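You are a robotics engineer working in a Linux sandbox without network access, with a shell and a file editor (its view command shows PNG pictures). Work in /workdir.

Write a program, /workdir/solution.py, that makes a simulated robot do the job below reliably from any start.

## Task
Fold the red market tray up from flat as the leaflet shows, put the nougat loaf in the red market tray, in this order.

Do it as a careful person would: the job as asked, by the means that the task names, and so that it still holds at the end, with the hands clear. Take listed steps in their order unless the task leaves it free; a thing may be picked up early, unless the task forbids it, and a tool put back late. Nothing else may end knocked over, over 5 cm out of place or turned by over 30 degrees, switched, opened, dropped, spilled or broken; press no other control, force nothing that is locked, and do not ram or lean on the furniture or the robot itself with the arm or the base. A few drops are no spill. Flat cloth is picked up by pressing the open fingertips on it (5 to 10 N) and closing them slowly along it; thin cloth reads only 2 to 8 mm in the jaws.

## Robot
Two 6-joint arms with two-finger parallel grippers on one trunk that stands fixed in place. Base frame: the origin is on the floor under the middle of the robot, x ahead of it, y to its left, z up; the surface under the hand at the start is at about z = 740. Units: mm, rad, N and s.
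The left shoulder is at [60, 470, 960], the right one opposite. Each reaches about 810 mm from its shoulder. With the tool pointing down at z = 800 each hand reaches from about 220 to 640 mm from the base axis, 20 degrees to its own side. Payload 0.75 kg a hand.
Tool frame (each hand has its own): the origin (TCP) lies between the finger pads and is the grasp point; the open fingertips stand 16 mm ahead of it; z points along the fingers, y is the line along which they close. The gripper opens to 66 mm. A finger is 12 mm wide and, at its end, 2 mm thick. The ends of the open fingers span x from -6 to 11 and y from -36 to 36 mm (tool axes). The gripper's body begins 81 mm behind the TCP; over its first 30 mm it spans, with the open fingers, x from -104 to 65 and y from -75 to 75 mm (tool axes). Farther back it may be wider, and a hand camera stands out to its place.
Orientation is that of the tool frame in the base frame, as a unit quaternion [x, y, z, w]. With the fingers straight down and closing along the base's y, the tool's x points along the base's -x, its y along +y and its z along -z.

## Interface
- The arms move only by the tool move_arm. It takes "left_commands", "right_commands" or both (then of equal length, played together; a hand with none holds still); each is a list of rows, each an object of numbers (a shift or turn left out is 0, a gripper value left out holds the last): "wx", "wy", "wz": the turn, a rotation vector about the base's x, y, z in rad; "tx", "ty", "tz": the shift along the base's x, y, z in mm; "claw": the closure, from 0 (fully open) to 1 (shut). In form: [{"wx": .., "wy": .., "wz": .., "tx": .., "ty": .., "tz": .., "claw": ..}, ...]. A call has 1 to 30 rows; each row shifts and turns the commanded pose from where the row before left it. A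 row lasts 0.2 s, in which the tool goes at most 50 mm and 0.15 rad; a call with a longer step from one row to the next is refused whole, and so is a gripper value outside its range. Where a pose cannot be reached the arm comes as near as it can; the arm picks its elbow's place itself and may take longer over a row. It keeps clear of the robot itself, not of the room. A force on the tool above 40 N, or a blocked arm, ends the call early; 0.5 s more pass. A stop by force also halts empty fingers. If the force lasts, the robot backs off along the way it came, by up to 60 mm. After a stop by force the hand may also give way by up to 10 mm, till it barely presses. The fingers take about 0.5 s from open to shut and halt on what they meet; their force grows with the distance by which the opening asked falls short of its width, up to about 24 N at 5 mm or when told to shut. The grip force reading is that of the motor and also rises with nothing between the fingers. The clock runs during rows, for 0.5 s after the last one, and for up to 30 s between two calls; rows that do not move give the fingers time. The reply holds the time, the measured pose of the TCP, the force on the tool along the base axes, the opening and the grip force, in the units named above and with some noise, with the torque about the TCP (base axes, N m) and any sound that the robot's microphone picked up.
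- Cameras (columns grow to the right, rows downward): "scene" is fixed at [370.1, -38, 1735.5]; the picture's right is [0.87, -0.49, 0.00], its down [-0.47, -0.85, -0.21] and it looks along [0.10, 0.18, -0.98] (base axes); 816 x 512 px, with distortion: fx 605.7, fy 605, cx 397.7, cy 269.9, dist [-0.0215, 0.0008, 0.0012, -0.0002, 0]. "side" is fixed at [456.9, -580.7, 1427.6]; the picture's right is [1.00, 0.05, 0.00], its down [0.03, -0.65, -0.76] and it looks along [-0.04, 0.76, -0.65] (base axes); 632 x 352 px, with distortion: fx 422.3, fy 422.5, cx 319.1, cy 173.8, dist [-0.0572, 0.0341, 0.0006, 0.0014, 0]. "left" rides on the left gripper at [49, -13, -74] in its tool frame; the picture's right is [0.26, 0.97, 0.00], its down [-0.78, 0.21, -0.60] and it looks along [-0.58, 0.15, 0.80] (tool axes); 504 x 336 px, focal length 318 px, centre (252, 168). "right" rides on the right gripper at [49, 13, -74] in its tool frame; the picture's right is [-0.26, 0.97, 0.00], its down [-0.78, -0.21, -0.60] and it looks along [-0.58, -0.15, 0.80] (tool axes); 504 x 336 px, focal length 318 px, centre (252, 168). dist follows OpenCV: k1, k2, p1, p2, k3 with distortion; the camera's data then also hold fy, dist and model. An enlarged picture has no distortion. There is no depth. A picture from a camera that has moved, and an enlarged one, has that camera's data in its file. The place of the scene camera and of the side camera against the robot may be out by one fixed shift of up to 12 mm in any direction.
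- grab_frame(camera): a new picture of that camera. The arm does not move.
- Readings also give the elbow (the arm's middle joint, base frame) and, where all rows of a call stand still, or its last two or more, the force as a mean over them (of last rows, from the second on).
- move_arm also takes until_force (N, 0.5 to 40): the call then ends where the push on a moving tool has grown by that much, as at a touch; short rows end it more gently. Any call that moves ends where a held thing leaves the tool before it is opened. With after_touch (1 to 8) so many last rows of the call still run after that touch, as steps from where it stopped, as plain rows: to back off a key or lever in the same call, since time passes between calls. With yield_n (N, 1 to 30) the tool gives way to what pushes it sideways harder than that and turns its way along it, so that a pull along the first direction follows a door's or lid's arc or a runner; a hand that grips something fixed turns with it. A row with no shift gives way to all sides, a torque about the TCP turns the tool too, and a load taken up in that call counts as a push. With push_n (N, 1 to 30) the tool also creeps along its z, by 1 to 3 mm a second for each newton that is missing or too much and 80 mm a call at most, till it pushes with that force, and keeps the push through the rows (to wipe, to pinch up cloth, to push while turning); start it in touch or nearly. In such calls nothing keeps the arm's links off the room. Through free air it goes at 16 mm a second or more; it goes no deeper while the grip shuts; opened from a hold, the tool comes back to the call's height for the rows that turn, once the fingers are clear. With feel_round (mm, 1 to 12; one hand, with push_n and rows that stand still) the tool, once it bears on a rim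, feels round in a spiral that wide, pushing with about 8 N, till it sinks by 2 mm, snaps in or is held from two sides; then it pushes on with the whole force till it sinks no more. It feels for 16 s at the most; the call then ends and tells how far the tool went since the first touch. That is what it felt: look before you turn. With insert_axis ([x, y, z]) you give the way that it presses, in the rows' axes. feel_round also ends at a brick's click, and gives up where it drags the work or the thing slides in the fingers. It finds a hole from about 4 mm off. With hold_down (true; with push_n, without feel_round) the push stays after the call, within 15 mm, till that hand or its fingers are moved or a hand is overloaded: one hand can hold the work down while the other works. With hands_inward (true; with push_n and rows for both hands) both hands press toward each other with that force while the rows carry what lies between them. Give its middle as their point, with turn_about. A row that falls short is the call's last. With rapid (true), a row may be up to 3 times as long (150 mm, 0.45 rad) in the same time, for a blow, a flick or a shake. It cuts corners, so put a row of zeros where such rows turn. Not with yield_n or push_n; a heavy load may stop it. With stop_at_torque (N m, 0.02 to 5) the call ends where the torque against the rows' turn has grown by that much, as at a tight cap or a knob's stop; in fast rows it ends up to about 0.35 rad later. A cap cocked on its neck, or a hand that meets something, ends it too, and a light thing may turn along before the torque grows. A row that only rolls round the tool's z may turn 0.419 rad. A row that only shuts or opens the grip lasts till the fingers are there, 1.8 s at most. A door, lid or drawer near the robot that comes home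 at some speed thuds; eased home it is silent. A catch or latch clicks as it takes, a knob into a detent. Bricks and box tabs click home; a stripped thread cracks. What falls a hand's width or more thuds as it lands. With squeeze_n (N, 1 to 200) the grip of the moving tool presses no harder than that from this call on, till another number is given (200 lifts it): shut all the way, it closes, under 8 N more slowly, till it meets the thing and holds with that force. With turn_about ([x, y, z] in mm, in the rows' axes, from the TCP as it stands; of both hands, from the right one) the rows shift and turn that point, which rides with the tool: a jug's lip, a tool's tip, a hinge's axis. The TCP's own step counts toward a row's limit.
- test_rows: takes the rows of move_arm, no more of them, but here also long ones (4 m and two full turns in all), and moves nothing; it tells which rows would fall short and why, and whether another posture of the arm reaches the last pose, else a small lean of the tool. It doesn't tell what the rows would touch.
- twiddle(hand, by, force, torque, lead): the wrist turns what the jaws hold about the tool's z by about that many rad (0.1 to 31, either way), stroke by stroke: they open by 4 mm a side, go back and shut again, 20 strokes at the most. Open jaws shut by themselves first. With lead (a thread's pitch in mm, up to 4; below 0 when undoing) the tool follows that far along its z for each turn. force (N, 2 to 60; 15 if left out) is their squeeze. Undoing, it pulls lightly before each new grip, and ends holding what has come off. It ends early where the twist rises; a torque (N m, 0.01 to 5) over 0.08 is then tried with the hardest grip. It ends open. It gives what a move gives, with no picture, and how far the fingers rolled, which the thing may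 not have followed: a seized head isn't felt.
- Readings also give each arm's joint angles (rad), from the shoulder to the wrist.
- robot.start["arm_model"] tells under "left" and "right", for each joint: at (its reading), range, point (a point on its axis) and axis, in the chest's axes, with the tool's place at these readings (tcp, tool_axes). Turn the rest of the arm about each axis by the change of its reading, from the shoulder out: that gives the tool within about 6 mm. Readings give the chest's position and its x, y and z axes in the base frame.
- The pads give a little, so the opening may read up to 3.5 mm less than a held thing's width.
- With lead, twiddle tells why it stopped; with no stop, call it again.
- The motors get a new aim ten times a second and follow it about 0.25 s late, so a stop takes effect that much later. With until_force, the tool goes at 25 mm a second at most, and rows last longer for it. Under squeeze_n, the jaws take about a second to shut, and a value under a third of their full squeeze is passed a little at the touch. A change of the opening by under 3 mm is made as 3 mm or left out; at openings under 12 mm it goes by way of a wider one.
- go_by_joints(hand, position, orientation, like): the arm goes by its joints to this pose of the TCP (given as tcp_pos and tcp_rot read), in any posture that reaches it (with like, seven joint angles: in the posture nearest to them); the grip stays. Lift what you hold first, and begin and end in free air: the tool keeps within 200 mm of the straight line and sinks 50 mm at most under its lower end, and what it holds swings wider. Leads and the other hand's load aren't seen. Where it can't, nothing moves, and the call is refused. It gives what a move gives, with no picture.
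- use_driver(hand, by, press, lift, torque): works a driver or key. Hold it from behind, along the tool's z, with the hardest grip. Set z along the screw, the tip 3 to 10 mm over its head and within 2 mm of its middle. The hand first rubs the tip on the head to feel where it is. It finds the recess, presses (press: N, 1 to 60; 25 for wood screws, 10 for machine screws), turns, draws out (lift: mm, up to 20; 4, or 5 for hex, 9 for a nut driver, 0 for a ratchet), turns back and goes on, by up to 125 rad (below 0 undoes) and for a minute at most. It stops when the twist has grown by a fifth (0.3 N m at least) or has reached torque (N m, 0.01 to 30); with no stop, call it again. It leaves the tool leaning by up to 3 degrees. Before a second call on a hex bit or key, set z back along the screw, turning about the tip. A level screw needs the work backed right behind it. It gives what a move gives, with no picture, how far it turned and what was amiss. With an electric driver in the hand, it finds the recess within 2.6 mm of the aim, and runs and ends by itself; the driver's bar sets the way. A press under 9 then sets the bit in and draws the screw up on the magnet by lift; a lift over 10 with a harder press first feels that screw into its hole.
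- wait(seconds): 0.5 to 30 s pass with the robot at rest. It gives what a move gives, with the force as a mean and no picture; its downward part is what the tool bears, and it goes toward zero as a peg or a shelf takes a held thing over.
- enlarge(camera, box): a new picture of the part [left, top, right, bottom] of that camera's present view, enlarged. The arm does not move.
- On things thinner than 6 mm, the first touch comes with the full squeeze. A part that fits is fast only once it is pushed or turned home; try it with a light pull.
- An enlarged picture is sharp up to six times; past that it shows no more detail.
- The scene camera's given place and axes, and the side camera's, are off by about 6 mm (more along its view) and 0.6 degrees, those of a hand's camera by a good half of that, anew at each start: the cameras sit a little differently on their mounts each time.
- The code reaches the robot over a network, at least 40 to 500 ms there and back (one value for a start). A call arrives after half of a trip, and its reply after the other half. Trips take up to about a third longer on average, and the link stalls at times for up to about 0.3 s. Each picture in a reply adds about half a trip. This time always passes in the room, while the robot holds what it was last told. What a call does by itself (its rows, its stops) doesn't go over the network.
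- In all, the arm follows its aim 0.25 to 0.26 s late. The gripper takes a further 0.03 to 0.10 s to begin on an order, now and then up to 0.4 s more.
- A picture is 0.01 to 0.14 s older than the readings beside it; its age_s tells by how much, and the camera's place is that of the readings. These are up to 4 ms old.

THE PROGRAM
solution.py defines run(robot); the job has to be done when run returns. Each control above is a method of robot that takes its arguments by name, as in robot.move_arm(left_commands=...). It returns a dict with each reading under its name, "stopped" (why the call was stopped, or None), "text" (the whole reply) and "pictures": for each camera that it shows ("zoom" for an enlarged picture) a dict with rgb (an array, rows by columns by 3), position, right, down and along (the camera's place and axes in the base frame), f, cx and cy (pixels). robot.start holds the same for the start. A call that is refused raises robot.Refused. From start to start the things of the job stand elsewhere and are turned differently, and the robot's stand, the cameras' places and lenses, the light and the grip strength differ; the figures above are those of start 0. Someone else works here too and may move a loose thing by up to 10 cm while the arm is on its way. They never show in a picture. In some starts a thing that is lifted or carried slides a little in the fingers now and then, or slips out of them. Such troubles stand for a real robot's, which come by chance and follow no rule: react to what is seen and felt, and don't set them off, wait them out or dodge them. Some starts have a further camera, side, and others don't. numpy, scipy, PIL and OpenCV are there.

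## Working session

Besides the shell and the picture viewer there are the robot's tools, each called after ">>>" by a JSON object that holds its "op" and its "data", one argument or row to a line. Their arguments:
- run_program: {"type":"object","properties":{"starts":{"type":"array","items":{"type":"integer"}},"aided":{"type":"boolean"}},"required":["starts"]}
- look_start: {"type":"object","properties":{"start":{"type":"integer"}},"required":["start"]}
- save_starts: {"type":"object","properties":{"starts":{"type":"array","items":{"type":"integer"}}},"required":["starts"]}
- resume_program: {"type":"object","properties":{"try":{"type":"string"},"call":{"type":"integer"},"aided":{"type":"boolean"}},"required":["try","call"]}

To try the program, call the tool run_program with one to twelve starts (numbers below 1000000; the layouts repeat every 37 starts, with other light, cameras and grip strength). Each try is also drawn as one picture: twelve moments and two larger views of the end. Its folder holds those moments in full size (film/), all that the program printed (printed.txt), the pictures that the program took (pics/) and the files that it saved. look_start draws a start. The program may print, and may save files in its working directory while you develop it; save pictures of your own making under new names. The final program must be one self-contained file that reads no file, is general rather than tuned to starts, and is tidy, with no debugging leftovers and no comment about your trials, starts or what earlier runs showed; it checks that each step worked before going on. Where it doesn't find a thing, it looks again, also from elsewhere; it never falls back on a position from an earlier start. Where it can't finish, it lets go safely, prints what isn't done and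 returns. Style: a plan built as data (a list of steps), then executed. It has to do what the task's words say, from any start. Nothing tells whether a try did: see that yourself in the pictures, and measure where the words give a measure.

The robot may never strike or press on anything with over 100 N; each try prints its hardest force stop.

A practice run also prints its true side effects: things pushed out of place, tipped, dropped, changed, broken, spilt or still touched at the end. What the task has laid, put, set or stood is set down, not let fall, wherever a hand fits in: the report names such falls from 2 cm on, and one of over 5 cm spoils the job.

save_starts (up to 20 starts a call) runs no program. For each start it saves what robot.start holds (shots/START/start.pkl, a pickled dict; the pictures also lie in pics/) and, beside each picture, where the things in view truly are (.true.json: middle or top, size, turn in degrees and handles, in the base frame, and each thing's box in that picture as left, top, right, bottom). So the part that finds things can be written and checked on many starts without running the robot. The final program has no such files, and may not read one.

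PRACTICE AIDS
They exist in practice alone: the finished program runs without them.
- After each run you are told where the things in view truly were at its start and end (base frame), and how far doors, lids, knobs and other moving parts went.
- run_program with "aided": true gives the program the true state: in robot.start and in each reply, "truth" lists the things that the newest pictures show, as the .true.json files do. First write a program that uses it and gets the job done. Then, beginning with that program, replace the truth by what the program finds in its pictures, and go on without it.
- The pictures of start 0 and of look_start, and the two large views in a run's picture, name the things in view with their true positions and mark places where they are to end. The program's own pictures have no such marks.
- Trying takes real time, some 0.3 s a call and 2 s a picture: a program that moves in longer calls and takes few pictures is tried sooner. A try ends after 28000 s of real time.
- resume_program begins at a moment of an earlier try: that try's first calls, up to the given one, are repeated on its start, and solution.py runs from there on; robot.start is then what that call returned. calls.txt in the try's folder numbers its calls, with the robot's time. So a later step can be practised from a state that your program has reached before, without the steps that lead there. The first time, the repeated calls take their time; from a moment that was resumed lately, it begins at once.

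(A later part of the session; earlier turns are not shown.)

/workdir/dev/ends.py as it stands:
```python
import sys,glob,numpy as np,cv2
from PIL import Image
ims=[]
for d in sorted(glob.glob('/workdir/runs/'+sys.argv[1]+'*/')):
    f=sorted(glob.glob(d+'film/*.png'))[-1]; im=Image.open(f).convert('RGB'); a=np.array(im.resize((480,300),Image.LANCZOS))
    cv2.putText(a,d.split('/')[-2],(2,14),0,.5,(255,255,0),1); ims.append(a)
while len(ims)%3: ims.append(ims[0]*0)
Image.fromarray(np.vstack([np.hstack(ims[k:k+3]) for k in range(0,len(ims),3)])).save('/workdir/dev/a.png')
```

>>> {"op": "run_program", "data": {
  "starts": [2086,2109,2147,2188,2230,2269,2313,2352,2394,2435,2474,2513]
}}

```text
start 2086: the program ran to its end; ended at 1160 s after 434 calls; force stops 0; side effects: none; picture: runs/103_start2086/film.png
truly, at the start (base frame, mm): red market tray middle [383.0, 44.0, 741.0], turned 89.0 degrees; nougat loaf middle [412.0, -231.0, 757.0], turned 118.0 degrees; red market tray inside top [379.0, 44.0, 742.0], turned 89.0 degrees; red market tray back wall middle [307.0, 46.0, 741.0], turned to -0.0 degrees (shut 90.0, open 0.0); red market tray right back ear middle [312.0, 157.0, 741.0], turned to 0.0 degrees (shut 90.0, open 0.0); red market tray right outer wall middle [386.0, 159.0, 741.0], turned to 0.0 degrees (shut 90.0, open 0.0); red market tray right wall top middle [386.0, 185.0, 741.0], turned to -0.0 degrees (shut 90.0, open 0.0); red market tray right inner wall middle [387.0, 210.0, 741.0], turned to -0.0 degrees (shut 90.0, open 0.0); red market tray front wall middle [458.0, 43.0, 741.0], turned to -0.0 degrees (shut 90.0, open 0.0); red market tray right front ear middle [459.0, 153.0, 741.0], turned to 0.0 degrees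 (shut 90.0, open 0.0); red market tray left back ear middle [306.0, -64.0, 741.0], turned to 0.0 degrees (shut 90.0, open 0.0); red market tray left outer wall middle [380.0, -70.0, 741.0], turned to 0.0 degrees (shut 90.0, open 0.0); red market tray left wall top middle [379.0, -96.0, 741.0], turned to -0.0 degrees (shut 90.0, open 0.0); red market tray left front ear middle [454.0, -68.0, 741.0], turned to -0.0 degrees (shut 90.0, open 0.0); red market tray left inner wall middle [379.0, -121.0, 741.0], turned to -0.0 degrees (shut 90.0, open 0.0); leaflet middle [686.0, -11.0, 873.0], turned -94.0 degrees
truly, at the end (base frame, mm): red market tray middle [409.0, -51.0, 741.0], turned 89.0 degrees; nougat loaf middle [407.0, -51.0, 759.0], turned 90.0 degrees; red market tray inside top [405.0, -51.0, 742.0], turned 89.0 degrees; red market tray left wall top middle [408.0, -140.0, 788.0], turned to 93.2 degrees (shut 90.0, open 0.0); red market tray left back ear middle [378.0, -140.0, 763.0], turned to 89.4 degrees (shut 90.0, open 0.0); red market tray left outer wall middle [408.0, -142.0, 765.0], turned to 89.4 degrees (shut 90.0, open 0.0); red market tray left inner wall middle [408.0, -138.0, 765.0], turned to 86.8 degrees (shut 90.0, open 0.0); red market tray left front ear middle [438.0, -141.0, 763.0], turned to 89.4 degrees (shut 90.0, open 0.0); red market tray back wall middle [358.0, -51.0, 765.0], turned to 90.3 degrees (shut 90.0, open 0.0); red market tray right wall top middle [411.0, 37.0, 788.0], turned to 88.1 degrees (shut 90.0, open 0.0); red market tray right back ear middle [381.0, 38.0, 763.0], turned to 89.4 degrees (shut 90.0, open 0.0)
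truly, parts that move: red market tray back wall turns from 90 (shut) to 0 (open) degrees: -0 at the start, -0.2 to 130.6 on the way, 90.3 at the end; red market tray right back ear turns from 90 (shut) to 0 (open) degrees: 0 at the start, 0 to 142.9 on the way, 89.4 at the end; red market tray right outer wall turns from 90 (shut) to 0 (open) degrees: 0 at the start, -6 to 90.6 on the way, 89.4 at the end; red market tray right wall top turns from 90 (shut) to 0 (open) degrees: -0 at the start, -0 to 137.5 on the way, 88.1 at the end; red market tray right inner wall turns from 90 (shut) to 0 (open) degrees: -0 at the start, -0 to 114.8 on the way, 91.1 at the end; red market tray front wall turns from 90 (shut) to 0 (open) degrees: -0 at the start, -0 to 132.6 on the way, 89.2 at the end; red market tray right front ear turns from 90 (shut) to 0 (open) degrees: 0 at the start, 0 to 145.2 on the way, 89.4 at the end; red market tray left back ear turns from 90 (shut) to 0 (open) degrees: 0 at the start, -1.4 to 141.2 on the way, 89.4 at the end
The tray is folded and the loaf lies in it.

start 2109: the program ran to its end; ended at 1235 s after 440 calls; force stops 0; side effects: none; picture: runs/103_start2109/film.png
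truly, at the start (base frame, mm): red market tray middle [428.0, 219.0, 741.0], turned 83.0 degrees; nougat loaf middle [447.0, -132.0, 757.0], turned -13.0 degrees; red market tray inside top [424.0, 219.0, 742.0], turned 83.0 degrees; red market tray left inner wall middle [408.0, 54.0, 741.0], turned to -0.0 degrees (shut 90.0, open 0.0); red market tray left back ear middle [341.0, 118.0, 741.0], turned to 0.0 degrees (shut 90.0, open 0.0); red market tray left wall top middle [411.0, 80.0, 741.0], turned to -0.0 degrees (shut 90.0, open 0.0); red market tray left outer wall middle [414.0, 105.0, 741.0], turned to 0.0 degrees (shut 90.0, open 0.0); red market tray left front ear middle [488.0, 100.0, 741.0], turned to -0.0 degrees (shut 90.0, open 0.0); red market tray back wall middle [353.0, 228.0, 741.0], turned to -0.0 degrees (shut 90.0, open 0.0); red market tray right back ear middle [368.0, 338.0, 741.0], turned to 0.0 degrees (shut 90.0, open 0.0); red market tray right outer wall middle [442.0, 332.0, 741.0], turned to 0.0 degrees (shut 90.0, open 0.0); red market tray right wall top middle [445.0, 358.0, 741.0], turned to -0.0 degrees (shut 90.0, open 0.0); red market tray front wall middle [503.0, 210.0, 741.0], turned to -0.0 degrees (shut 90.0, open 0.0); red market tray right inner wall middle [448.0, 383.0, 741.0], turned to -0.0 degrees (shut 90.0, open 0.0); red market tray right front ear middle [515.0, 320.0, 741.0], turned to 0.0 degrees (shut 90.0, open 0.0)
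truly, at the end (base frame, mm): red market tray middle [404.0, -15.0, 741.0], turned 89.0 degrees; nougat loaf middle [404.0, -15.0, 759.0], turned -91.0 degrees; red market tray inside top [400.0, -15.0, 742.0], turned 89.0 degrees; red market tray left wall top middle [403.0, -104.0, 788.0], turned to 89.4 degrees (shut 90.0, open 0.0); red market tray left back ear middle [374.0, -103.0, 762.0], turned to 89.5 degrees (shut 90.0, open 0.0); red market tray left outer wall middle [403.0, -106.0, 765.0], turned to 89.4 degrees (shut 90.0, open 0.0); red market tray left inner wall middle [403.0, -101.0, 765.0], turned to 90.5 degrees (shut 90.0, open 0.0); red market tray left front ear middle [433.0, -104.0, 763.0], turned to 89.4 degrees (shut 90.0, open 0.0); red market tray right wall top middle [406.0, 74.0, 788.0], turned to 88.5 degrees (shut 90.0, open 0.0); red market tray right back ear middle [376.0, 74.0, 762.0], turned to 89.5 degrees (shut 90.0, open 0.0); red market tray right outer wall middle [406.0, 76.0, 765.0], turned to 89.4 degrees (shut 90.0, open 0.0); red market tray right inner wall middle [406.0, 71.0, 765.0], turned to 90.6 degrees (shut 90.0, open 0.0); red market tray right front ear middle [436.0, 73.0, 763.0], turned to 89.4 degrees (shut 90.0, open 0.0)
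truly, parts that move: red market tray left inner wall turns from 90 (shut) to 0 (open) degrees: -0 at the start, -0.9 to 106.3 on the way, 90.5 at the end; red market tray left back ear turns from 90 (shut) to 0 (open) degrees: 0 at the start, -1.4 to 145.8 on the way, 89.5 at the end; red market tray left wall top turns from 90 (shut) to 0 (open) degrees: -0 at the start, -1.9 to 132 on the way, 89.4 at the end; red market tray left outer wall turns from 90 (shut) to 0 (open) degrees: 0 at the start, -10.4 to 90.6 on the way, 89.4 at the end; red market tray left front ear turns from 90 (shut) to 0 (open) degrees: -0 at the start, -1 to 146.8 on the way, 89.4 at the end; red market tray back wall turns from 90 (shut) to 0 (open) degrees: -0 at the start, -0 to 130.3 on the way, 90.8 at the end; red market tray right back ear turns from 90 (shut) to 0 (open) degrees: 0 at the start, 0 to 141.3 on the way, 89.5 at the end; red market tray right outer wall turns from 90 (shut) to 0 (open) degrees: 0 at the start, -3.3 to 90.7 on the way, 89.4 at the end
The tray is folded and the loaf lies in it.

start 2147: the program ran to its end; ended at 1162 s after 434 calls; force stops 0; side effects: none; picture: runs/103_start2147/film.png
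truly, at the start (base frame, mm): red market tray middle [423.0, 8.0, 741.0], turned 100.0 degrees; nougat loaf middle [489.0, -341.0, 757.0], turned -178.0 degrees; red market tray inside top [419.0, 7.0, 742.0], turned 100.0 degrees; red market tray right back ear middle [331.0, 104.0, 741.0], turned to 0.0 degrees (shut 90.0, open 0.0); red market tray left back ear middle [370.0, -114.0, 741.0], turned to 0.0 degrees (shut 90.0, open 0.0); red market tray left inner wall middle [452.0, -155.0, 741.0], turned to -0.0 degrees (shut 90.0, open 0.0); red market tray left wall top middle [448.0, -130.0, 741.0], turned to -0.0 degrees (shut 90.0, open 0.0); red market tray back wall middle [348.0, -5.0, 741.0], turned to -0.0 degrees (shut 90.0, open 0.0); red market tray right outer wall middle [403.0, 121.0, 741.0], turned to 0.0 degrees (shut 90.0, open 0.0); red market tray right wall top middle [398.0, 146.0, 741.0], turned to -0.0 degrees (shut 90.0, open 0.0); red market tray right inner wall middle [394.0, 171.0, 741.0], turned to -0.0 degrees (shut 90.0, open 0.0); red market tray left outer wall middle [443.0, -105.0, 741.0], turned to 0.0 degrees (shut 90.0, open 0.0); red market tray right front ear middle [476.0, 130.0, 741.0], turned to 0.0 degrees (shut 90.0, open 0.0); red market tray left front ear middle [515.0, -88.0, 741.0], turned to -0.0 degrees (shut 90.0, open 0.0); red market tray front wall middle [497.0, 21.0, 741.0], turned to -0.0 degrees (shut 90.0, open 0.0)
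truly, at the end (base frame, mm): red market tray middle [362.0, -51.0, 741.0], turned 90.0 degrees; nougat loaf middle [363.0, -51.0, 759.0], turned -89.0 degrees; red market tray inside top [358.0, -51.0, 742.0], turned 90.0 degrees; red market tray left wall top middle [362.0, -140.0, 788.0], turned to 92.2 degrees (shut 90.0, open 0.0); red market tray left back ear middle [333.0, -140.0, 762.0], turned to 89.5 degrees (shut 90.0, open 0.0); red market tray left outer wall middle [362.0, -142.0, 765.0], turned to 89.4 degrees (shut 90.0, open 0.0); red market tray left inner wall middle [362.0, -137.0, 765.0], turned to 87.9 degrees (shut 90.0, open 0.0); red market tray left front ear middle [392.0, -140.0, 763.0], turned to 89.4 degrees (shut 90.0, open 0.0); red market tray back wall middle [311.0, -51.0, 764.0], turned to 91.1 degrees (shut 90.0, open 0.0); red market tray right wall top middle [363.0, 38.0, 788.0], turned to 87.8 degrees (shut 90.0, open 0.0); red market tray right outer wall middle [363.0, 40.0, 765.0], turned to 89.4 degrees (shut 90.0, open 0.0); red market tray right back ear middle [334.0, 38.0, 762.0], turned to 89.5 degrees (shut 90.0, open 0.0); red market tray right inner wall middle [363.0, 35.0, 765.0], turned to 91.5 degrees (shut 90.0, open 0.0); red market tray front wall middle [415.0, -51.0, 764.0], turned to 89.3 degrees (shut 90.0, open 0.0); red market tray right front ear middle [393.0, 37.0, 763.0], turned to 89.4 degrees (shut 90.0, open 0.0)
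truly, parts that move: red market tray right back ear turns from 90 (shut) to 0 (open) degrees: 0 at the start, 0 to 143.6 on the way, 89.5 at the end; red market tray left back ear turns from 90 (shut) to 0 (open) degrees: 0 at the start, -1.3 to 144.6 on the way, 89.5 at the end; red market tray left inner wall turns from 90 (shut) to 0 (open) degrees: -0 at the start, -0.2 to 107.2 on the way, 87.9 at the end; red market tray left wall top turns from 90 (shut) to 0 (open) degrees: -0 at the start, -0.3 to 138.3 on the way, 92.2 at the end; red market tray back wall turns from 90 (shut) to 0 (open) degrees: -0 at the start, -0 to 130.6 on the way, 91.1 at the end; red market tray right outer wall turns from 90 (shut) to 0 (open) degrees: 0 at the start, -5.5 to 90.7 on the way, 89.4 at the end; red market tray right wall top turns from 90 (shut) to 0 (open) degrees: -0 at the start, -0 to 143.5 on the way, 87.8 at the end; red market tray right inner wall turns from 90 (shut) to 0 (open) degrees: -0 at the start, -0 to 116.5 on the way, 91.5 at the end
The tray is folded and the loaf lies in it.

start 2188: the program ran to its end; ended at 1101 s after 437 calls; force stops 0; side effects: none; picture: runs/103_start2188/film.png
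truly, at the start (base frame, mm): red market tray middle [321.0, 19.0, 741.0], turned -123.0 degrees; nougat loaf middle [466.0, -218.0, 757.0], turned 158.0 degrees; red market tray inside top [324.0, 17.0, 742.0], turned -123.0 degrees; red market tray left outer wall middle [383.0, 116.0, 741.0], turned to 0.0 degrees (shut 90.0, open 0.0); red market tray left front ear middle [319.0, 153.0, 741.0], turned to -0.0 degrees (shut 90.0, open 0.0); red market tray left wall top middle [397.0, 137.0, 741.0], turned to -0.0 degrees (shut 90.0, open 0.0); red market tray front wall middle [257.0, 60.0, 741.0], turned to -0.0 degrees (shut 90.0, open 0.0); red market tray left back ear middle [443.0, 72.0, 741.0], turned to 0.0 degrees (shut 90.0, open 0.0); red market tray left inner wall middle [411.0, 159.0, 741.0], turned to -0.0 degrees (shut 90.0, open 0.0); red market tray back wall middle [384.0, -22.0, 741.0], turned to -0.0 degrees (shut 90.0, open 0.0); red market tray right outer wall middle [259.0, -77.0, 741.0], turned to 0.0 degrees (shut 90.0, open 0.0); red market tray right front ear middle [199.0, -33.0, 741.0], turned to 0.0 degrees (shut 90.0, open 0.0); red market tray right back ear middle [323.0, -114.0, 741.0], turned to 0.0 degrees (shut 90.0, open 0.0); red market tray right wall top middle [245.0, -98.0, 741.0], turned to -0.0 degrees (shut 90.0, open 0.0); red market tray right inner wall middle [231.0, -120.0, 741.0], turned to -0.0 degrees (shut 90.0, open 0.0); leaflet middle [697.0, 30.0, 873.0], turned -99.0 degrees
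truly, at the end (base frame, mm): red market tray middle [394.0, -48.0, 741.0], turned -92.0 degrees; nougat loaf middle [393.0, -55.0, 759.0], turned -92.0 degrees; red market tray inside top [398.0, -48.0, 742.0], turned -92.0 degrees; red market tray right wall top middle [391.0, -136.0, 788.0], turned to 92.5 degrees (shut 90.0, open 0.0); red market tray right front ear middle [361.0, -135.0, 763.0], turned to 89.5 degrees (shut 90.0, open 0.0); red market tray right outer wall middle [391.0, -139.0, 765.0], turned to 89.4 degrees (shut 90.0, open 0.0); red market tray right inner wall middle [391.0, -134.0, 765.0], turned to 87.5 degrees (shut 90.0, open 0.0); red market tray right back ear middle [421.0, -137.0, 763.0], turned to 89.4 degrees (shut 90.0, open 0.0); red market tray front wall middle [342.0, -46.0, 764.0], turned to 90.6 degrees (shut 90.0, open 0.0); red market tray left wall top middle [397.0, 41.0, 788.0], turned to 89.3 degrees (shut 90.0, open 0.0); red market tray left front ear middle [368.0, 42.0, 763.0], turned to 89.5 degrees (shut 90.0, open 0.0); red market tray left outer wall middle [398.0, 43.0, 765.0], turned to 89.4 degrees (shut 90.0, open 0.0); red market tray left inner wall middle [397.0, 38.0, 765.0], turned to 90.0 degrees (shut 90.0, open 0.0)
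truly, parts that move: red market tray left outer wall turns from 90 (shut) to 0 (open) degrees: 0 at the start, -5.4 to 90.6 on the way, 89.4 at the end; red market tray left front ear turns from 90 (shut) to 0 (open) degrees: -0 at the start, -0 to 143.7 on the way, 89.5 at the end; red market tray left wall top turns from 90 (shut) to 0 (open) degrees: -0 at the start, -0 to 134.9 on the way, 89.3 at the end; red market tray front wall turns from 90 (shut) to 0 (open) degrees: -0 at the start, -0.3 to 129.9 on the way, 90.6 at the end; red market tray left back ear turns from 90 (shut) to 0 (open) degrees: 0 at the start, 0 to 145.6 on the way, 89.4 at the end; red market tray left inner wall turns from 90 (shut) to 0 (open) degrees: -0 at the start, -0 to 119.5 on the way, 90 at the end; red market tray back wall turns from 90 (shut) to 0 (open) degrees: -0 at the start, -0 to 131.4 on the way, 89.2 at the end; red market tray right outer wall turns from 90 (shut) to 0 (open) degrees: 0 at the start, -9.5 to 90.7 on the way, 89.4 at the end
The tray is folded and the loaf lies in it.

start 2230: the program ran to its end; ended at 1302 s after 457 calls; force stops 0; side effects: none; picture: runs/103_start2230/film.png
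truly, at the start (base frame, mm): red market tray middle [281.0, 128.0, 741.0], turned 98.0 degrees; nougat loaf middle [425.0, -168.0, 757.0], turned -6.0 degrees; red market tray inside top [277.0, 127.0, 742.0], turned 98.0 degrees; red market tray left inner wall middle [305.0, -36.0, 741.0], turned to -0.0 degrees (shut 90.0, open 0.0); red market tray right front ear middle [338.0, 248.0, 741.0], turned to 0.0 degrees (shut 90.0, open 0.0); red market tray left wall top middle [301.0, -11.0, 741.0], turned to -0.0 degrees (shut 90.0, open 0.0); red market tray left outer wall middle [297.0, 14.0, 741.0], turned to 0.0 degrees (shut 90.0, open 0.0); red market tray left front ear middle [370.0, 29.0, 741.0], turned to -0.0 degrees (shut 90.0, open 0.0); leaflet middle [620.0, 134.0, 873.0], turned -86.0 degrees; red market tray left back ear middle [224.0, 7.0, 741.0], turned to 0.0 degrees (shut 90.0, open 0.0); red market tray front wall middle [356.0, 139.0, 741.0], turned to -0.0 degrees (shut 90.0, open 0.0); red market tray right wall top middle [261.0, 267.0, 741.0], turned to -0.0 degrees (shut 90.0, open 0.0); red market tray right outer wall middle [264.0, 241.0, 741.0], turned to 0.0 degrees (shut 90.0, open 0.0); red market tray right inner wall middle [257.0, 292.0, 741.0], turned to -0.0 degrees (shut 90.0, open 0.0); red market tray right back ear middle [192.0, 227.0, 741.0], turned to 0.0 degrees (shut 90.0, open 0.0); red market tray back wall middle [206.0, 117.0, 741.0], turned to -0.0 degrees (shut 90.0, open 0.0)
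truly, at the end (base frame, mm): red market tray middle [404.0, -54.0, 741.0], turned 90.0 degrees; nougat loaf middle [403.0, -56.0, 759.0], turned -90.0 degrees; red market tray inside top [400.0, -54.0, 742.0], turned 90.0 degrees; red market tray left wall top middle [403.0, -143.0, 788.0], turned to 92.3 degrees (shut 90.0, open 0.0); red market tray left back ear middle [374.0, -142.0, 762.0], turned to 89.5 degrees (shut 90.0, open 0.0); red market tray left outer wall middle [403.0, -145.0, 765.0], turned to 89.4 degrees (shut 90.0, open 0.0); red market tray left inner wall middle [403.0, -140.0, 765.0], turned to 87.8 degrees (shut 90.0, open 0.0); red market tray left front ear middle [433.0, -143.0, 763.0], turned to 89.4 degrees (shut 90.0, open 0.0); red market tray back wall middle [352.0, -54.0, 764.0], turned to 90.9 degrees (shut 90.0, open 0.0); red market tray right wall top middle [404.0, 35.0, 788.0], turned to 87.7 degrees (shut 90.0, open 0.0); leaflet middle [620.0, 134.0, 873.0], turned -86.0 degrees; red market tray right back ear middle [375.0, 35.0, 762.0], turned to 89.5 degrees (shut 90.0, open 0.0); red market tray right outer wall middle [404.0, 37.0, 765.0], turned to 89.4 degrees (shut 90.0, open 0.0)
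truly, parts that move: red market tray left inner wall turns from 90 (shut) to 0 (open) degrees: -0 at the start, -0.5 to 107.1 on the way, 87.8 at the end; red market tray right front ear turns from 90 (shut) to 0 (open) degrees: 0 at the start, 0 to 146.2 on the way, 89.4 at the end; red market tray left wall top turns from 90 (shut) to 0 (open) degrees: -0 at the start, -1.6 to 141.3 on the way, 92.3 at the end; red market tray left outer wall turns from 90 (shut) to 0 (open) degrees: 0 at the start, -10 to 90.6 on the way, 89.4 at the end; red market tray left front ear turns from 90 (shut) to 0 (open) degrees: -0 at the start, -0.6 to 146.7 on the way, 89.4 at the end; red market tray left back ear turns from 90 (shut) to 0 (open) degrees: 0 at the start, -1.8 to 145.5 on the way, 89.5 at the end; red market tray front wall turns from 90 (shut) to 0 (open) degrees: -0 at the start, -0.2 to 131.4 on the way, 89.2 at the end; red market tray right wall top turns from 90 (shut) to 0 (open) degrees: -0 at the start, -0 to 134.8 on the way, 87.7 at the end
move the loaf out of the way: missed the loaf
The tray is folded and the loaf lies in it.

start 2269: the program ran to its end; ended at 1255 s after 453 calls; force stops 1, the hardest at 40 N; side effects: none; picture: runs/103_start2269/film.png
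truly, at the start (base frame, mm): red market tray middle [376.0, 142.0, 741.0], turned -114.0 degrees; nougat loaf middle [464.0, -132.0, 757.0], turned -154.0 degrees; red market tray inside top [380.0, 140.0, 742.0], turned -114.0 degrees; red market tray right inner wall middle [308.0, -9.0, 741.0], turned to -0.0 degrees (shut 90.0, open 0.0); red market tray right wall top middle [319.0, 14.0, 741.0], turned to -0.0 degrees (shut 90.0, open 0.0); red market tray right outer wall middle [329.0, 37.0, 741.0], turned to 0.0 degrees (shut 90.0, open 0.0); red market tray right front ear middle [263.0, 71.0, 741.0], turned to 0.0 degrees (shut 90.0, open 0.0); red market tray right back ear middle [398.0, 10.0, 741.0], turned to 0.0 degrees (shut 90.0, open 0.0); red market tray left front ear middle [355.0, 273.0, 741.0], turned to -0.0 degrees (shut 90.0, open 0.0); red market tray front wall middle [307.0, 173.0, 741.0], turned to -0.0 degrees (shut 90.0, open 0.0); red market tray left outer wall middle [424.0, 246.0, 741.0], turned to 0.0 degrees (shut 90.0, open 0.0); red market tray left wall top middle [434.0, 269.0, 741.0], turned to -0.0 degrees (shut 90.0, open 0.0); red market tray left inner wall middle [445.0, 293.0, 741.0], turned to -0.0 degrees (shut 90.0, open 0.0); red market tray left back ear middle [489.0, 212.0, 741.0], turned to 0.0 degrees (shut 90.0, open 0.0); red market tray back wall middle [445.0, 110.0, 741.0], turned to -0.0 degrees (shut 90.0, open 0.0); leaflet middle [722.0, 238.0, 873.0], turned -78.0 degrees
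truly, at the end (base frame, mm): red market tray middle [397.0, -18.0, 741.0], turned -91.0 degrees; nougat loaf middle [400.0, -15.0, 759.0], turned -90.0 degrees; red market tray inside top [401.0, -18.0, 742.0], turned -91.0 degrees; red market tray right wall top middle [396.0, -107.0, 788.0], turned to 92.7 degrees (shut 90.0, open 0.0); red market tray right front ear middle [366.0, -106.0, 763.0], turned to 89.4 degrees (shut 90.0, open 0.0); red market tray right outer wall middle [396.0, -109.0, 765.0], turned to 89.4 degrees (shut 90.0, open 0.0); red market tray right inner wall middle [396.0, -104.0, 765.0], turned to 86.7 degrees (shut 90.0, open 0.0); red market tray right back ear middle [426.0, -107.0, 763.0], turned to 89.4 degrees (shut 90.0, open 0.0); red market tray left wall top middle [398.0, 71.0, 788.0], turned to 87.7 degrees (shut 90.0, open 0.0); red market tray left front ear middle [369.0, 71.0, 763.0], turned to 89.4 degrees (shut 90.0, open 0.0); red market tray left outer wall middle [398.0, 73.0, 765.0], turned to 89.4 degrees (shut 90.0, open 0.0); red market tray left inner wall middle [398.0, 68.0, 765.0], turned to 91.5 degrees (shut 90.0, open 0.0); red market tray left back ear middle [428.0, 70.0, 763.0], turned to 89.4 degrees (shut 90.0, open 0.0)
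truly, parts that move: red market tray right inner wall turns from 90 (shut) to 0 (open) degrees: -0 at the start, -0.6 to 100.6 on the way, 86.7 at the end; red market tray right wall top turns from 90 (shut) to 0 (open) degrees: -0 at the start, -1.6 to 134.9 on the way, 92.7 at the end; red market tray right outer wall turns from 90 (shut) to 0 (open) degrees: 0 at the start, -10.2 to 90.6 on the way, 89.4 at the end; red market tray right front ear turns from 90 (shut) to 0 (open) degrees: 0 at the start, -0.8 to 145.1 on the way, 89.4 at the end; red market tray right back ear turns from 90 (shut) to 0 (open) degrees: 0 at the start, -0.9 to 145.7 on the way, 89.4 at the end; red market tray left front ear turns from 90 (shut) to 0 (open) degrees: -0 at the start, -0 to 141.9 on the way, 89.4 at the end; red market tray front wall turns from 90 (shut) to 0 (open) degrees: -0 at the start, -0.1 to 130.5 on the way, 90.3 at the end; red market tray left outer wall turns from 90 (shut) to 0 (open) degrees: 0 at the start, -3.7 to 90.6 on the way, 89.4 at the end
The tray is folded and the loaf lies in it.

start 2313: the program ran to its end; ended at 1333 s after 479 calls; force stops 2, the hardest at 43 N; side effects: none; picture: runs/103_start2313/film.png
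truly, at the start (base frame, mm): red market tray middle [459.0, 73.0, 741.0], turned -93.0 degrees; nougat loaf middle [440.0, -218.0, 757.0], turned 73.0 degrees; red market tray inside top [463.0, 73.0, 742.0], turned -93.0 degrees; red market tray right inner wall middle [450.0, -92.0, 741.0], turned to -0.0 degrees (shut 90.0, open 0.0); red market tray right wall top middle [452.0, -67.0, 741.0], turned to -0.0 degrees (shut 90.0, open 0.0); red market tray right front ear middle [379.0, -33.0, 741.0], turned to 0.0 degrees (shut 90.0, open 0.0); red market tray right outer wall middle [453.0, -41.0, 741.0], turned to 0.0 degrees (shut 90.0, open 0.0); red market tray right back ear middle [527.0, -41.0, 741.0], turned to 0.0 degrees (shut 90.0, open 0.0); red market tray front wall middle [384.0, 77.0, 741.0], turned to -0.0 degrees (shut 90.0, open 0.0); red market tray left front ear middle [392.0, 188.0, 741.0], turned to -0.0 degrees (shut 90.0, open 0.0); red market tray left outer wall middle [466.0, 188.0, 741.0], turned to 0.0 degrees (shut 90.0, open 0.0); red market tray left wall top middle [467.0, 213.0, 741.0], turned to -0.0 degrees (shut 90.0, open 0.0); red market tray left inner wall middle [468.0, 239.0, 741.0], turned to -0.0 degrees (shut 90.0, open 0.0); red market tray back wall middle [535.0, 69.0, 741.0], turned to -0.0 degrees (shut 90.0, open 0.0); red market tray left back ear middle [539.0, 180.0, 741.0], turned to 0.0 degrees (shut 90.0, open 0.0); leaflet middle [689.0, 200.0, 873.0], turned -84.0 degrees
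truly, at the end (base frame, mm): red market tray middle [396.0, -12.0, 741.0], turned -91.0 degrees; nougat loaf middle [395.0, -11.0, 759.0], turned 90.0 degrees; red market tray inside top [400.0, -12.0, 742.0], turned -91.0 degrees; red market tray right wall top middle [394.0, -100.0, 788.0], turned to 90.8 degrees (shut 90.0, open 0.0); red market tray right front ear middle [365.0, -100.0, 762.0], turned to 89.5 degrees (shut 90.0, open 0.0); red market tray right outer wall middle [394.0, -103.0, 765.0], turned to 89.4 degrees (shut 90.0, open 0.0); red market tray right inner wall middle [394.0, -98.0, 765.0], turned to 89.3 degrees (shut 90.0, open 0.0); red market tray right back ear middle [424.0, -101.0, 763.0], turned to 89.4 degrees (shut 90.0, open 0.0); red market tray left wall top middle [397.0, 77.0, 788.0], turned to 89.3 degrees (shut 90.0, open 0.0); red market tray left front ear middle [368.0, 78.0, 762.0], turned to 89.5 degrees (shut 90.0, open 0.0); red market tray left outer wall middle [397.0, 79.0, 765.0], turned to 89.4 degrees (shut 90.0, open 0.0); red market tray left inner wall middle [397.0, 74.0, 765.0], turned to 89.9 degrees (shut 90.0, open 0.0); red market tray left back ear middle [427.0, 77.0, 763.0], turned to 89.4 degrees (shut 90.0, open 0.0)
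truly, parts that move: red market tray right inner wall turns from 90 (shut) to 0 (open) degrees: -0 at the start, -1.2 to 108.4 on the way, 89.3 at the end; red market tray right wall top turns from 90 (shut) to 0 (open) degrees: -0 at the start, -2 to 133.1 on the way, 90.8 at the end; red market tray right front ear turns from 90 (shut) to 0 (open) degrees: 0 at the start, -1.4 to 143.2 on the way, 89.5 at the end; red market tray right outer wall turns from 90 (shut) to 0 (open) degrees: 0 at the start, -12.2 to 90.6 on the way, 89.4 at the end; red market tray right back ear turns from 90 (shut) to 0 (open) degrees: 0 at the start, -0.7 to 145.4 on the way, 89.4 at the end; red market tray front wall turns from 90 (shut) to 0 (open) degrees: -0 at the start, -0.1 to 130.6 on the way, 90.9 at the end; red market tray left front ear turns from 90 (shut) to 0 (open) degrees: -0 at the start, -0 to 143.3 on the way, 89.5 at the end; red market tray left outer wall turns from 90 (shut) to 0 (open) degrees: 0 at the start, -5.9 to 90.6 on the way, 89.4 at the end
The tray is folded and the loaf lies in it.

start 2352: the program ran to its end; ended at 1068 s after 425 calls; force stops 0; side effects: none; picture: runs/103_start2352/film.png
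truly, at the start (base frame, mm): red market tray middle [461.0, 35.0, 741.0], turned -82.0 degrees; nougat loaf middle [606.0, -270.0, 757.0], turned -165.0 degrees; red market tray inside top [465.0, 35.0, 742.0], turned -82.0 degrees; red market tray right front ear middle [402.0, -85.0, 741.0], turned to 0.0 degrees (shut 90.0, open 0.0); red market tray right inner wall middle [483.0, -129.0, 741.0], turned to -0.0 degrees (shut 90.0, open 0.0); red market tray right wall top middle [480.0, -104.0, 741.0], turned to -0.0 degrees (shut 90.0, open 0.0); red market tray right outer wall middle [476.0, -79.0, 741.0], turned to 0.0 degrees (shut 90.0, open 0.0); red market tray left front ear middle [373.0, 135.0, 741.0], turned to -0.0 degrees (shut 90.0, open 0.0); red market tray front wall middle [386.0, 25.0, 741.0], turned to -0.0 degrees (shut 90.0, open 0.0); red market tray right back ear middle [549.0, -65.0, 741.0], turned to 0.0 degrees (shut 90.0, open 0.0); red market tray left outer wall middle [446.0, 148.0, 741.0], turned to 0.0 degrees (shut 90.0, open 0.0); red market tray left wall top middle [443.0, 174.0, 741.0], turned to -0.0 degrees (shut 90.0, open 0.0); red market tray left inner wall middle [439.0, 199.0, 741.0], turned to -0.0 degrees (shut 90.0, open 0.0); red market tray left back ear middle [520.0, 154.0, 741.0], turned to 0.0 degrees (shut 90.0, open 0.0); red market tray back wall middle [536.0, 45.0, 741.0], turned to -0.0 degrees (shut 90.0, open 0.0)
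truly, at the end (base frame, mm): red market tray middle [419.0, -49.0, 741.0], turned -91.0 degrees; nougat loaf middle [419.0, -47.0, 759.0], turned -90.0 degrees; red market tray inside top [423.0, -49.0, 742.0], turned -91.0 degrees; red market tray right wall top middle [417.0, -137.0, 788.0], turned to 91.1 degrees (shut 90.0, open 0.0); red market tray right front ear middle [388.0, -137.0, 763.0], turned to 89.5 degrees (shut 90.0, open 0.0); red market tray right outer wall middle [417.0, -140.0, 765.0], turned to 89.4 degrees (shut 90.0, open 0.0); red market tray right inner wall middle [417.0, -135.0, 765.0], turned to 88.9 degrees (shut 90.0, open 0.0); red market tray right back ear middle [447.0, -138.0, 763.0], turned to 89.4 degrees (shut 90.0, open 0.0); red market tray front wall middle [367.0, -48.0, 764.0], turned to 90.5 degrees (shut 90.0, open 0.0); red market tray left wall top middle [420.0, 40.0, 788.0], turned to 88.4 degrees (shut 90.0, open 0.0); red market tray left front ear middle [391.0, 41.0, 763.0], turned to 89.4 degrees (shut 90.0, open 0.0)
truly, parts that move: red market tray right front ear turns from 90 (shut) to 0 (open) degrees: 0 at the start, 0 to 141.3 on the way, 89.5 at the end; red market tray right inner wall turns from 90 (shut) to 0 (open) degrees: -0 at the start, -1 to 108.2 on the way, 88.9 at the end; red market tray right wall top turns from 90 (shut) to 0 (open) degrees: -0 at the start, -2.1 to 136.7 on the way, 91.1 at the end; red market tray right outer wall turns from 90 (shut) to 0 (open) degrees: 0 at the start, -12.3 to 90.5 on the way, 89.4 at the end; red market tray left front ear turns from 90 (shut) to 0 (open) degrees: -0 at the start, -0.9 to 145.2 on the way, 89.4 at the end; red market tray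 front wall turns from 90 (shut) to 0 (open) degrees: -0 at the start, -0.3 to 130.1 on the way, 90.5 at the end; red market tray right back ear turns from 90 (shut) to 0 (open) degrees: 0 at the start, -0.8 to 144.5 on the way, 89.4 at the end; red market tray left outer wall turns from 90 (shut) to 0 (open) degrees: 0 at the start, -0.3 to 90.6 on the way, 89.4 at the end
The tray is folded and the loaf lies in it.

start 2394: the program ran to its end; ended at 1106 s after 438 calls; force stops 0; side effects: none; picture: runs/103_start2394/film.png
truly, at the start (base frame, mm): red market tray middle [432.0, 225.0, 741.0], turned -97.0 degrees; nougat loaf middle [450.0, -135.0, 757.0], turned -28.0 degrees; red market tray inside top [436.0, 225.0, 742.0], turned -97.0 degrees; red market tray front wall middle [357.0, 235.0, 741.0], turned to -0.0 degrees (shut 90.0, open 0.0); red market tray left front ear middle [373.0, 345.0, 741.0], turned to -0.0 degrees (shut 90.0, open 0.0); red market tray left outer wall middle [447.0, 339.0, 741.0], turned to 0.0 degrees (shut 90.0, open 0.0); red market tray right inner wall middle [411.0, 61.0, 741.0], turned to -0.0 degrees (shut 90.0, open 0.0); red market tray left wall top middle [450.0, 365.0, 741.0], turned to -0.0 degrees (shut 90.0, open 0.0); red market tray right wall top middle [414.0, 86.0, 741.0], turned to -0.0 degrees (shut 90.0, open 0.0); red market tray left inner wall middle [454.0, 390.0, 741.0], turned to -0.0 degrees (shut 90.0, open 0.0); red market tray right front ear middle [344.0, 125.0, 741.0], turned to 0.0 degrees (shut 90.0, open 0.0); red market tray back wall middle [507.0, 216.0, 741.0], turned to -0.0 degrees (shut 90.0, open 0.0); red market tray right outer wall middle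 [417.0, 112.0, 741.0], turned to 0.0 degrees (shut 90.0, open 0.0); red market tray left back ear middle [520.0, 326.0, 741.0], turned to 0.0 degrees (shut 90.0, open 0.0); red market tray right back ear middle [491.0, 106.0, 741.0], turned to 0.0 degrees (shut 90.0, open 0.0)
truly, at the end (base frame, mm): red market tray middle [395.0, -22.0, 741.0], turned -91.0 degrees; nougat loaf middle [393.0, -23.0, 759.0], turned 89.0 degrees; red market tray inside top [399.0, -22.0, 742.0], turned -91.0 degrees; red market tray right wall top middle [393.0, -111.0, 788.0], turned to 95.5 degrees (shut 90.0, open 0.0); red market tray right front ear middle [363.0, -110.0, 763.0], turned to 89.5 degrees (shut 90.0, open 0.0); red market tray right outer wall middle [392.0, -113.0, 765.0], turned to 89.5 degrees (shut 90.0, open 0.0); red market tray right inner wall middle [393.0, -108.0, 764.0], turned to 84.6 degrees (shut 90.0, open 0.0); red market tray right back ear middle [422.0, -112.0, 763.0], turned to 89.4 degrees (shut 90.0, open 0.0); red market tray left wall top middle [397.0, 67.0, 788.0], turned to 87.4 degrees (shut 90.0, open 0.0); red market tray left front ear middle [368.0, 67.0, 763.0], turned to 89.4 degrees (shut 90.0, open 0.0); red market tray left outer wall middle [397.0, 69.0, 765.0], turned to 89.4 degrees (shut 90.0, open 0.0); red market tray left inner wall middle [397.0, 64.0, 765.0], turned to 91.9 degrees (shut 90.0, open 0.0); red market tray left back ear middle [427.0, 66.0, 763.0], turned to 89.4 degrees (shut 90.0, open 0.0)
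truly, parts that move: red market tray front wall turns from 90 (shut) to 0 (open) degrees: -0 at the start, -0.1 to 130.4 on the way, 90.6 at the end; red market tray left front ear turns from 90 (shut) to 0 (open) degrees: -0 at the start, -0 to 143.5 on the way, 89.4 at the end; red market tray left outer wall turns from 90 (shut) to 0 (open) degrees: 0 at the start, -5.6 to 90.6 on the way, 89.4 at the end; red market tray right inner wall turns from 90 (shut) to 0 (open) degrees: -0 at the start, -1.2 to 107.8 on the way, 84.6 at the end; red market tray left wall top turns from 90 (shut) to 0 (open) degrees: -0 at the start, -0 to 130.6 on the way, 87.4 at the end; red market tray right wall top turns from 90 (shut) to 0 (open) degrees: -0 at the start, -2.3 to 134.7 on the way, 95.5 at the end; red market tray left inner wall turns from 90 (shut) to 0 (open) degrees: -0 at the start, -0.2 to 118.9 on the way, 91.9 at the end; red market tray right front ear turns from 90 (shut) to 0 (open) degrees: 0 at the start, -1.3 to 144.8 on the way, 89.5 at the end
The tray is folded and the loaf lies in it.

start 2435: the program ran to its end; ended at 900 s after 334 calls; force stops 0; side effects: none; picture: runs/103_start2435/film.png
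truly, at the start (base frame, mm): red market tray middle [476.0, 214.0, 741.0], turned 108.0 degrees; nougat loaf middle [420.0, -169.0, 757.0], turned 17.0 degrees; red market tray inside top [472.0, 213.0, 742.0], turned 108.0 degrees; red market tray right inner wall middle [425.0, 372.0, 741.0], turned to -0.0 degrees (shut 90.0, open 0.0); red market tray right wall top middle [433.0, 348.0, 741.0], turned to -0.0 degrees (shut 90.0, open 0.0); red market tray right outer wall middle [441.0, 323.0, 741.0], turned to 0.0 degrees (shut 90.0, open 0.0); red market tray right back ear middle [372.0, 297.0, 741.0], turned to 0.0 degrees (shut 90.0, open 0.0); red market tray right front ear middle [513.0, 342.0, 741.0], turned to 0.0 degrees (shut 90.0, open 0.0); red market tray back wall middle [404.0, 191.0, 741.0], turned to -0.0 degrees (shut 90.0, open 0.0); red market tray front wall middle [548.0, 237.0, 741.0], turned to -0.0 degrees (shut 90.0, open 0.0); red market tray left back ear middle [440.0, 86.0, 741.0], turned to 0.0 degrees (shut 90.0, open 0.0); leaflet middle [712.0, 254.0, 873.0], turned -79.0 degrees; red market tray left outer wall middle [511.0, 105.0, 741.0], turned to 0.0 degrees (shut 90.0, open 0.0); red market tray left inner wall middle [527.0, 56.0, 741.0], turned to -0.0 degrees (shut 90.0, open 0.0); red market tray left wall top middle [519.0, 80.0, 741.0], turned to -0.0 degrees (shut 90.0, open 0.0); red market tray left front ear middle [580.0, 131.0, 741.0], turned to -0.0 degrees (shut 90.0, open 0.0)
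truly, at the end (base frame, mm): red market tray middle [411.0, 87.0, 741.0], turned 90.0 degrees; nougat loaf middle [547.0, -266.0, 757.0], turned -1.0 degrees; red market tray inside top [407.0, 87.0, 742.0], turned 90.0 degrees; red market tray right inner wall middle [411.0, 252.0, 742.0], turned to 0.8 degrees (shut 90.0, open 0.0); red market tray right wall top middle [411.0, 227.0, 741.0], turned to 0.8 degrees (shut 90.0, open 0.0); red market tray right back ear middle [375.0, 178.0, 768.0], turned to 82.5 degrees (shut 90.0, open 0.0); red market tray right outer wall middle [411.0, 201.0, 741.0], turned to 0.1 degrees (shut 90.0, open 0.0); red market tray right front ear middle [447.0, 178.0, 768.0], turned to 83.9 degrees (shut 90.0, open 0.0); red market tray back wall middle [354.0, 87.0, 764.0], turned to 75.7 degrees (shut 90.0, open 0.0); red market tray front wall middle [469.0, 87.0, 764.0], turned to 75.6 degrees (shut 90.0, open 0.0); red market tray left inner wall middle [412.0, -79.0, 741.0], turned to -0.0 degrees (shut 90.0, open 0.0)
truly, parts that move: red market tray right inner wall turns from 90 (shut) to 0 (open) degrees: -0 at the start, -0 to 1.5 on the way, 0.8 at the end; red market tray right wall top turns from 90 (shut) to 0 (open) degrees: -0 at the start, -0 to 2 on the way, 0.8 at the end; red market tray right outer wall turns from 90 (shut) to 0 (open) degrees: 0 at the start, -4.4 to 0.6 on the way, 0.1 at the end; red market tray right back ear turns from 90 (shut) to 0 (open) degrees: 0 at the start, 0 to 142.6 on the way, 82.5 at the end; red market tray right front ear turns from 90 (shut) to 0 (open) degrees: 0 at the start, 0 to 145.7 on the way, 83.9 at the end; red market tray back wall turns from 90 (shut) to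 0 (open) degrees: -0 at the start, -0.2 to 130.1 on the way, 75.7 at the end; red market tray front wall turns from 90 (shut) to 0 (open) degrees: -0 at the start, -0.2 to 130.8 on the way, 75.6 at the end; red market tray left back ear turns from 90 (shut) to 0 (open) degrees: 0 at the start, -1 to 144.4 on the way, 83.1 at the end
Could not turn in the left ears: it did not work.
Not done: turn in the left ears; close the left end; press the left tabs home; close the right end; press the right tabs home; set the long walls upright; bring the tray within reach of both hands; put the loaf in the tray

start 2474: the program ran to its end; ended at 1226 s after 452 calls; force stops 0; side effects: none; picture: runs/103_start2474/film.png
truly, at the start (base frame, mm): red market tray middle [489.0, 109.0, 741.0], turned 91.0 degrees; nougat loaf middle [567.0, -191.0, 757.0], turned 57.0 degrees; red market tray inside top [485.0, 109.0, 742.0], turned 91.0 degrees; red market tray right back ear middle [413.0, 219.0, 741.0], turned to 0.0 degrees (shut 90.0, open 0.0); red market tray back wall middle [414.0, 108.0, 741.0], turned to -0.0 degrees (shut 90.0, open 0.0); red market tray right outer wall middle [487.0, 224.0, 741.0], turned to 0.0 degrees (shut 90.0, open 0.0); red market tray right wall top middle [487.0, 249.0, 741.0], turned to -0.0 degrees (shut 90.0, open 0.0); red market tray right inner wall middle [486.0, 275.0, 741.0], turned to -0.0 degrees (shut 90.0, open 0.0); red market tray left back ear middle [417.0, -3.0, 741.0], turned to 0.0 degrees (shut 90.0, open 0.0); red market tray left inner wall middle [492.0, -56.0, 741.0], turned to -0.0 degrees (shut 90.0, open 0.0); red market tray left wall top middle [492.0, -31.0, 741.0], turned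 to -0.0 degrees (shut 90.0, open 0.0); red market tray left outer wall middle [491.0, -5.0, 741.0], turned to 0.0 degrees (shut 90.0, open 0.0); red market tray right front ear middle [561.0, 221.0, 741.0], turned to 0.0 degrees (shut 90.0, open 0.0); red market tray front wall middle [565.0, 110.0, 741.0], turned to -0.0 degrees (shut 90.0, open 0.0); red market tray left front ear middle [565.0, 0.0, 741.0], turned to -0.0 degrees (shut 90.0, open 0.0)
truly, at the end (base frame, mm): red market tray middle [394.0, -52.0, 741.0], turned 90.0 degrees; nougat loaf middle [395.0, -56.0, 759.0], turned 89.0 degrees; red market tray inside top [390.0, -52.0, 742.0], turned 90.0 degrees; red market tray left wall top middle [394.0, -141.0, 788.0], turned to 92.3 degrees (shut 90.0, open 0.0); red market tray left back ear middle [365.0, -141.0, 763.0], turned to 89.5 degrees (shut 90.0, open 0.0); red market tray left outer wall middle [394.0, -143.0, 765.0], turned to 89.4 degrees (shut 90.0, open 0.0); red market tray left inner wall middle [394.0, -139.0, 765.0], turned to 87.7 degrees (shut 90.0, open 0.0); red market tray left front ear middle [424.0, -141.0, 763.0], turned to 89.4 degrees (shut 90.0, open 0.0); red market tray back wall middle [343.0, -52.0, 764.0], turned to 90.7 degrees (shut 90.0, open 0.0); red market tray right wall top middle [394.0, 36.0, 788.0], turned to 88.2 degrees (shut 90.0, open 0.0); red market tray right back ear middle [365.0, 36.0, 763.0], turned to 89.4 degrees (shut 90.0, open 0.0); red market tray right outer wall middle [394.0, 39.0, 765.0], turned to 89.4 degrees (shut 90.0, open 0.0); red market tray front wall middle [447.0, -52.0, 764.0], turned to 89.2 degrees (shut 90.0, open 0.0)
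truly, parts that move: red market tray right back ear turns from 90 (shut) to 0 (open) degrees: 0 at the start, 0 to 145.2 on the way, 89.4 at the end; red market tray back wall turns from 90 (shut) to 0 (open) degrees: -0 at the start, -0.1 to 130.4 on the way, 90.7 at the end; red market tray right outer wall turns from 90 (shut) to 0 (open) degrees: 0 at the start, -4.7 to 90.6 on the way, 89.4 at the end; red market tray right wall top turns from 90 (shut) to 0 (open) degrees: -0 at the start, -0 to 141.5 on the way, 88.2 at the end; red market tray right inner wall turns from 90 (shut) to 0 (open) degrees: -0 at the start, -0 to 118 on the way, 90.9 at the end; red market tray left back ear turns from 90 (shut) to 0 (open) degrees: 0 at the start, -1 to 144.4 on the way, 89.5 at the end; red market tray left inner wall turns from 90 (shut) to 0 (open) degrees: -0 at the start, -0.7 to 108.7 on the way, 87.7 at the end; red market tray left wall top turns from 90 (shut) to 0 (open) degrees: -0 at the start, -1.7 to 135.7 on the way, 92.3 at the end
The tray is folded and the loaf lies in it.

start 2513: the program ran to its end; ended at 1243 s after 463 calls; force stops 0; side effects: none; picture: runs/103_start2513/film.png
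truly, at the start (base frame, mm): red market tray middle [435.0, 42.0, 741.0], turned -107.0 degrees; nougat loaf middle [479.0, -307.0, 757.0], turned -102.0 degrees; red market tray inside top [439.0, 41.0, 742.0], turned -107.0 degrees; red market tray front wall middle [363.0, 64.0, 741.0], turned to -0.0 degrees (shut 90.0, open 0.0); red market tray left front ear middle [396.0, 169.0, 741.0], turned to -0.0 degrees (shut 90.0, open 0.0); red market tray right front ear middle [332.0, -43.0, 741.0], turned to 0.0 degrees (shut 90.0, open 0.0); red market tray left outer wall middle [468.0, 151.0, 741.0], turned to 0.0 degrees (shut 90.0, open 0.0); red market tray left wall top middle [476.0, 176.0, 741.0], turned to -0.0 degrees (shut 90.0, open 0.0); red market tray right outer wall middle [402.0, -68.0, 741.0], turned to 0.0 degrees (shut 90.0, open 0.0); red market tray back wall middle [508.0, 20.0, 741.0], turned to -0.0 degrees (shut 90.0, open 0.0); red market tray left inner wall middle [483.0, 200.0, 741.0], turned to -0.0 degrees (shut 90.0, open 0.0); red market tray right wall top middle [395.0, -93.0, 741.0], turned to -0.0 degrees (shut 90.0, open 0.0); red market tray left back ear middle [538.0, 126.0, 741.0], turned to 0.0 degrees (shut 90.0, open 0.0); red market tray right inner wall middle [387.0, -117.0, 741.0], turned to -0.0 degrees (shut 90.0, open 0.0); red market tray right back ear middle [474.0, -86.0, 741.0], turned to 0.0 degrees (shut 90.0, open 0.0); leaflet middle [719.0, 136.0, 873.0], turned -103.0 degrees
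truly, at the end (base frame, mm): red market tray middle [396.0, -11.0, 741.0], turned -92.0 degrees; nougat loaf middle [393.0, -14.0, 759.0], turned -90.0 degrees; red market tray inside top [400.0, -11.0, 742.0], turned -92.0 degrees; red market tray right wall top middle [393.0, -100.0, 788.0], turned to 94.6 degrees (shut 90.0, open 0.0); red market tray right front ear middle [363.0, -99.0, 763.0], turned to 89.4 degrees (shut 90.0, open 0.0); red market tray right outer wall middle [393.0, -102.0, 765.0], turned to 89.4 degrees (shut 90.0, open 0.0); red market tray right inner wall middle [393.0, -97.0, 765.0], turned to 85.1 degrees (shut 90.0, open 0.0); red market tray left wall top middle [398.0, 77.0, 788.0], turned to 88.5 degrees (shut 90.0, open 0.0); red market tray right back ear middle [423.0, -101.0, 763.0], turned to 89.4 degrees (shut 90.0, open 0.0); red market tray left front ear middle [369.0, 78.0, 763.0], turned to 89.4 degrees (shut 90.0, open 0.0); red market tray left outer wall middle [398.0, 80.0, 765.0], turned to 89.4 degrees (shut 90.0, open 0.0); red market tray left inner wall middle [398.0, 75.0, 765.0], turned to 90.8 degrees (shut 90.0, open 0.0); red market tray left back ear middle [428.0, 76.0, 763.0], turned to 89.4 degrees (shut 90.0, open 0.0)
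truly, parts that move: red market tray front wall turns from 90 (shut) to 0 (open) degrees: -0 at the start, -0.1 to 130.5 on the way, 90 at the end; red market tray left front ear turns from 90 (shut) to 0 (open) degrees: -0 at the start, -0 to 144.8 on the way, 89.4 at the end; red market tray right front ear turns from 90 (shut) to 0 (open) degrees: 0 at the start, -0.9 to 143.8 on the way, 89.4 at the end; red market tray left outer wall turns from 90 (shut) to 0 (open) degrees: 0 at the start, -4.8 to 90.7 on the way, 89.4 at the end; red market tray left wall top turns from 90 (shut) to 0 (open) degrees: -0 at the start, -0 to 141.1 on the way, 88.5 at the end; red market tray right outer wall turns from 90 (shut) to 0 (open) degrees: 0 at the start, -14.1 to 90.5 on the way, 89.4 at the end; red market tray back wall turns from 90 (shut) to 0 (open) degrees: -0 at the start, -0 to 131.5 on the way, 89.6 at the end; red market tray left inner wall turns from 90 (shut) to 0 (open) degrees: -0 at the start, -0 to 118.8 on the way, 90.8 at the end
put the loaf in the tray: missed the loaf
The tray is folded and the loaf lies in it.
```

```bash
cd /workdir; r=$(ls runs | tail -1 | cut -c1-3); echo $r; python3 dev/ends.py $r
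```

```text
103
```

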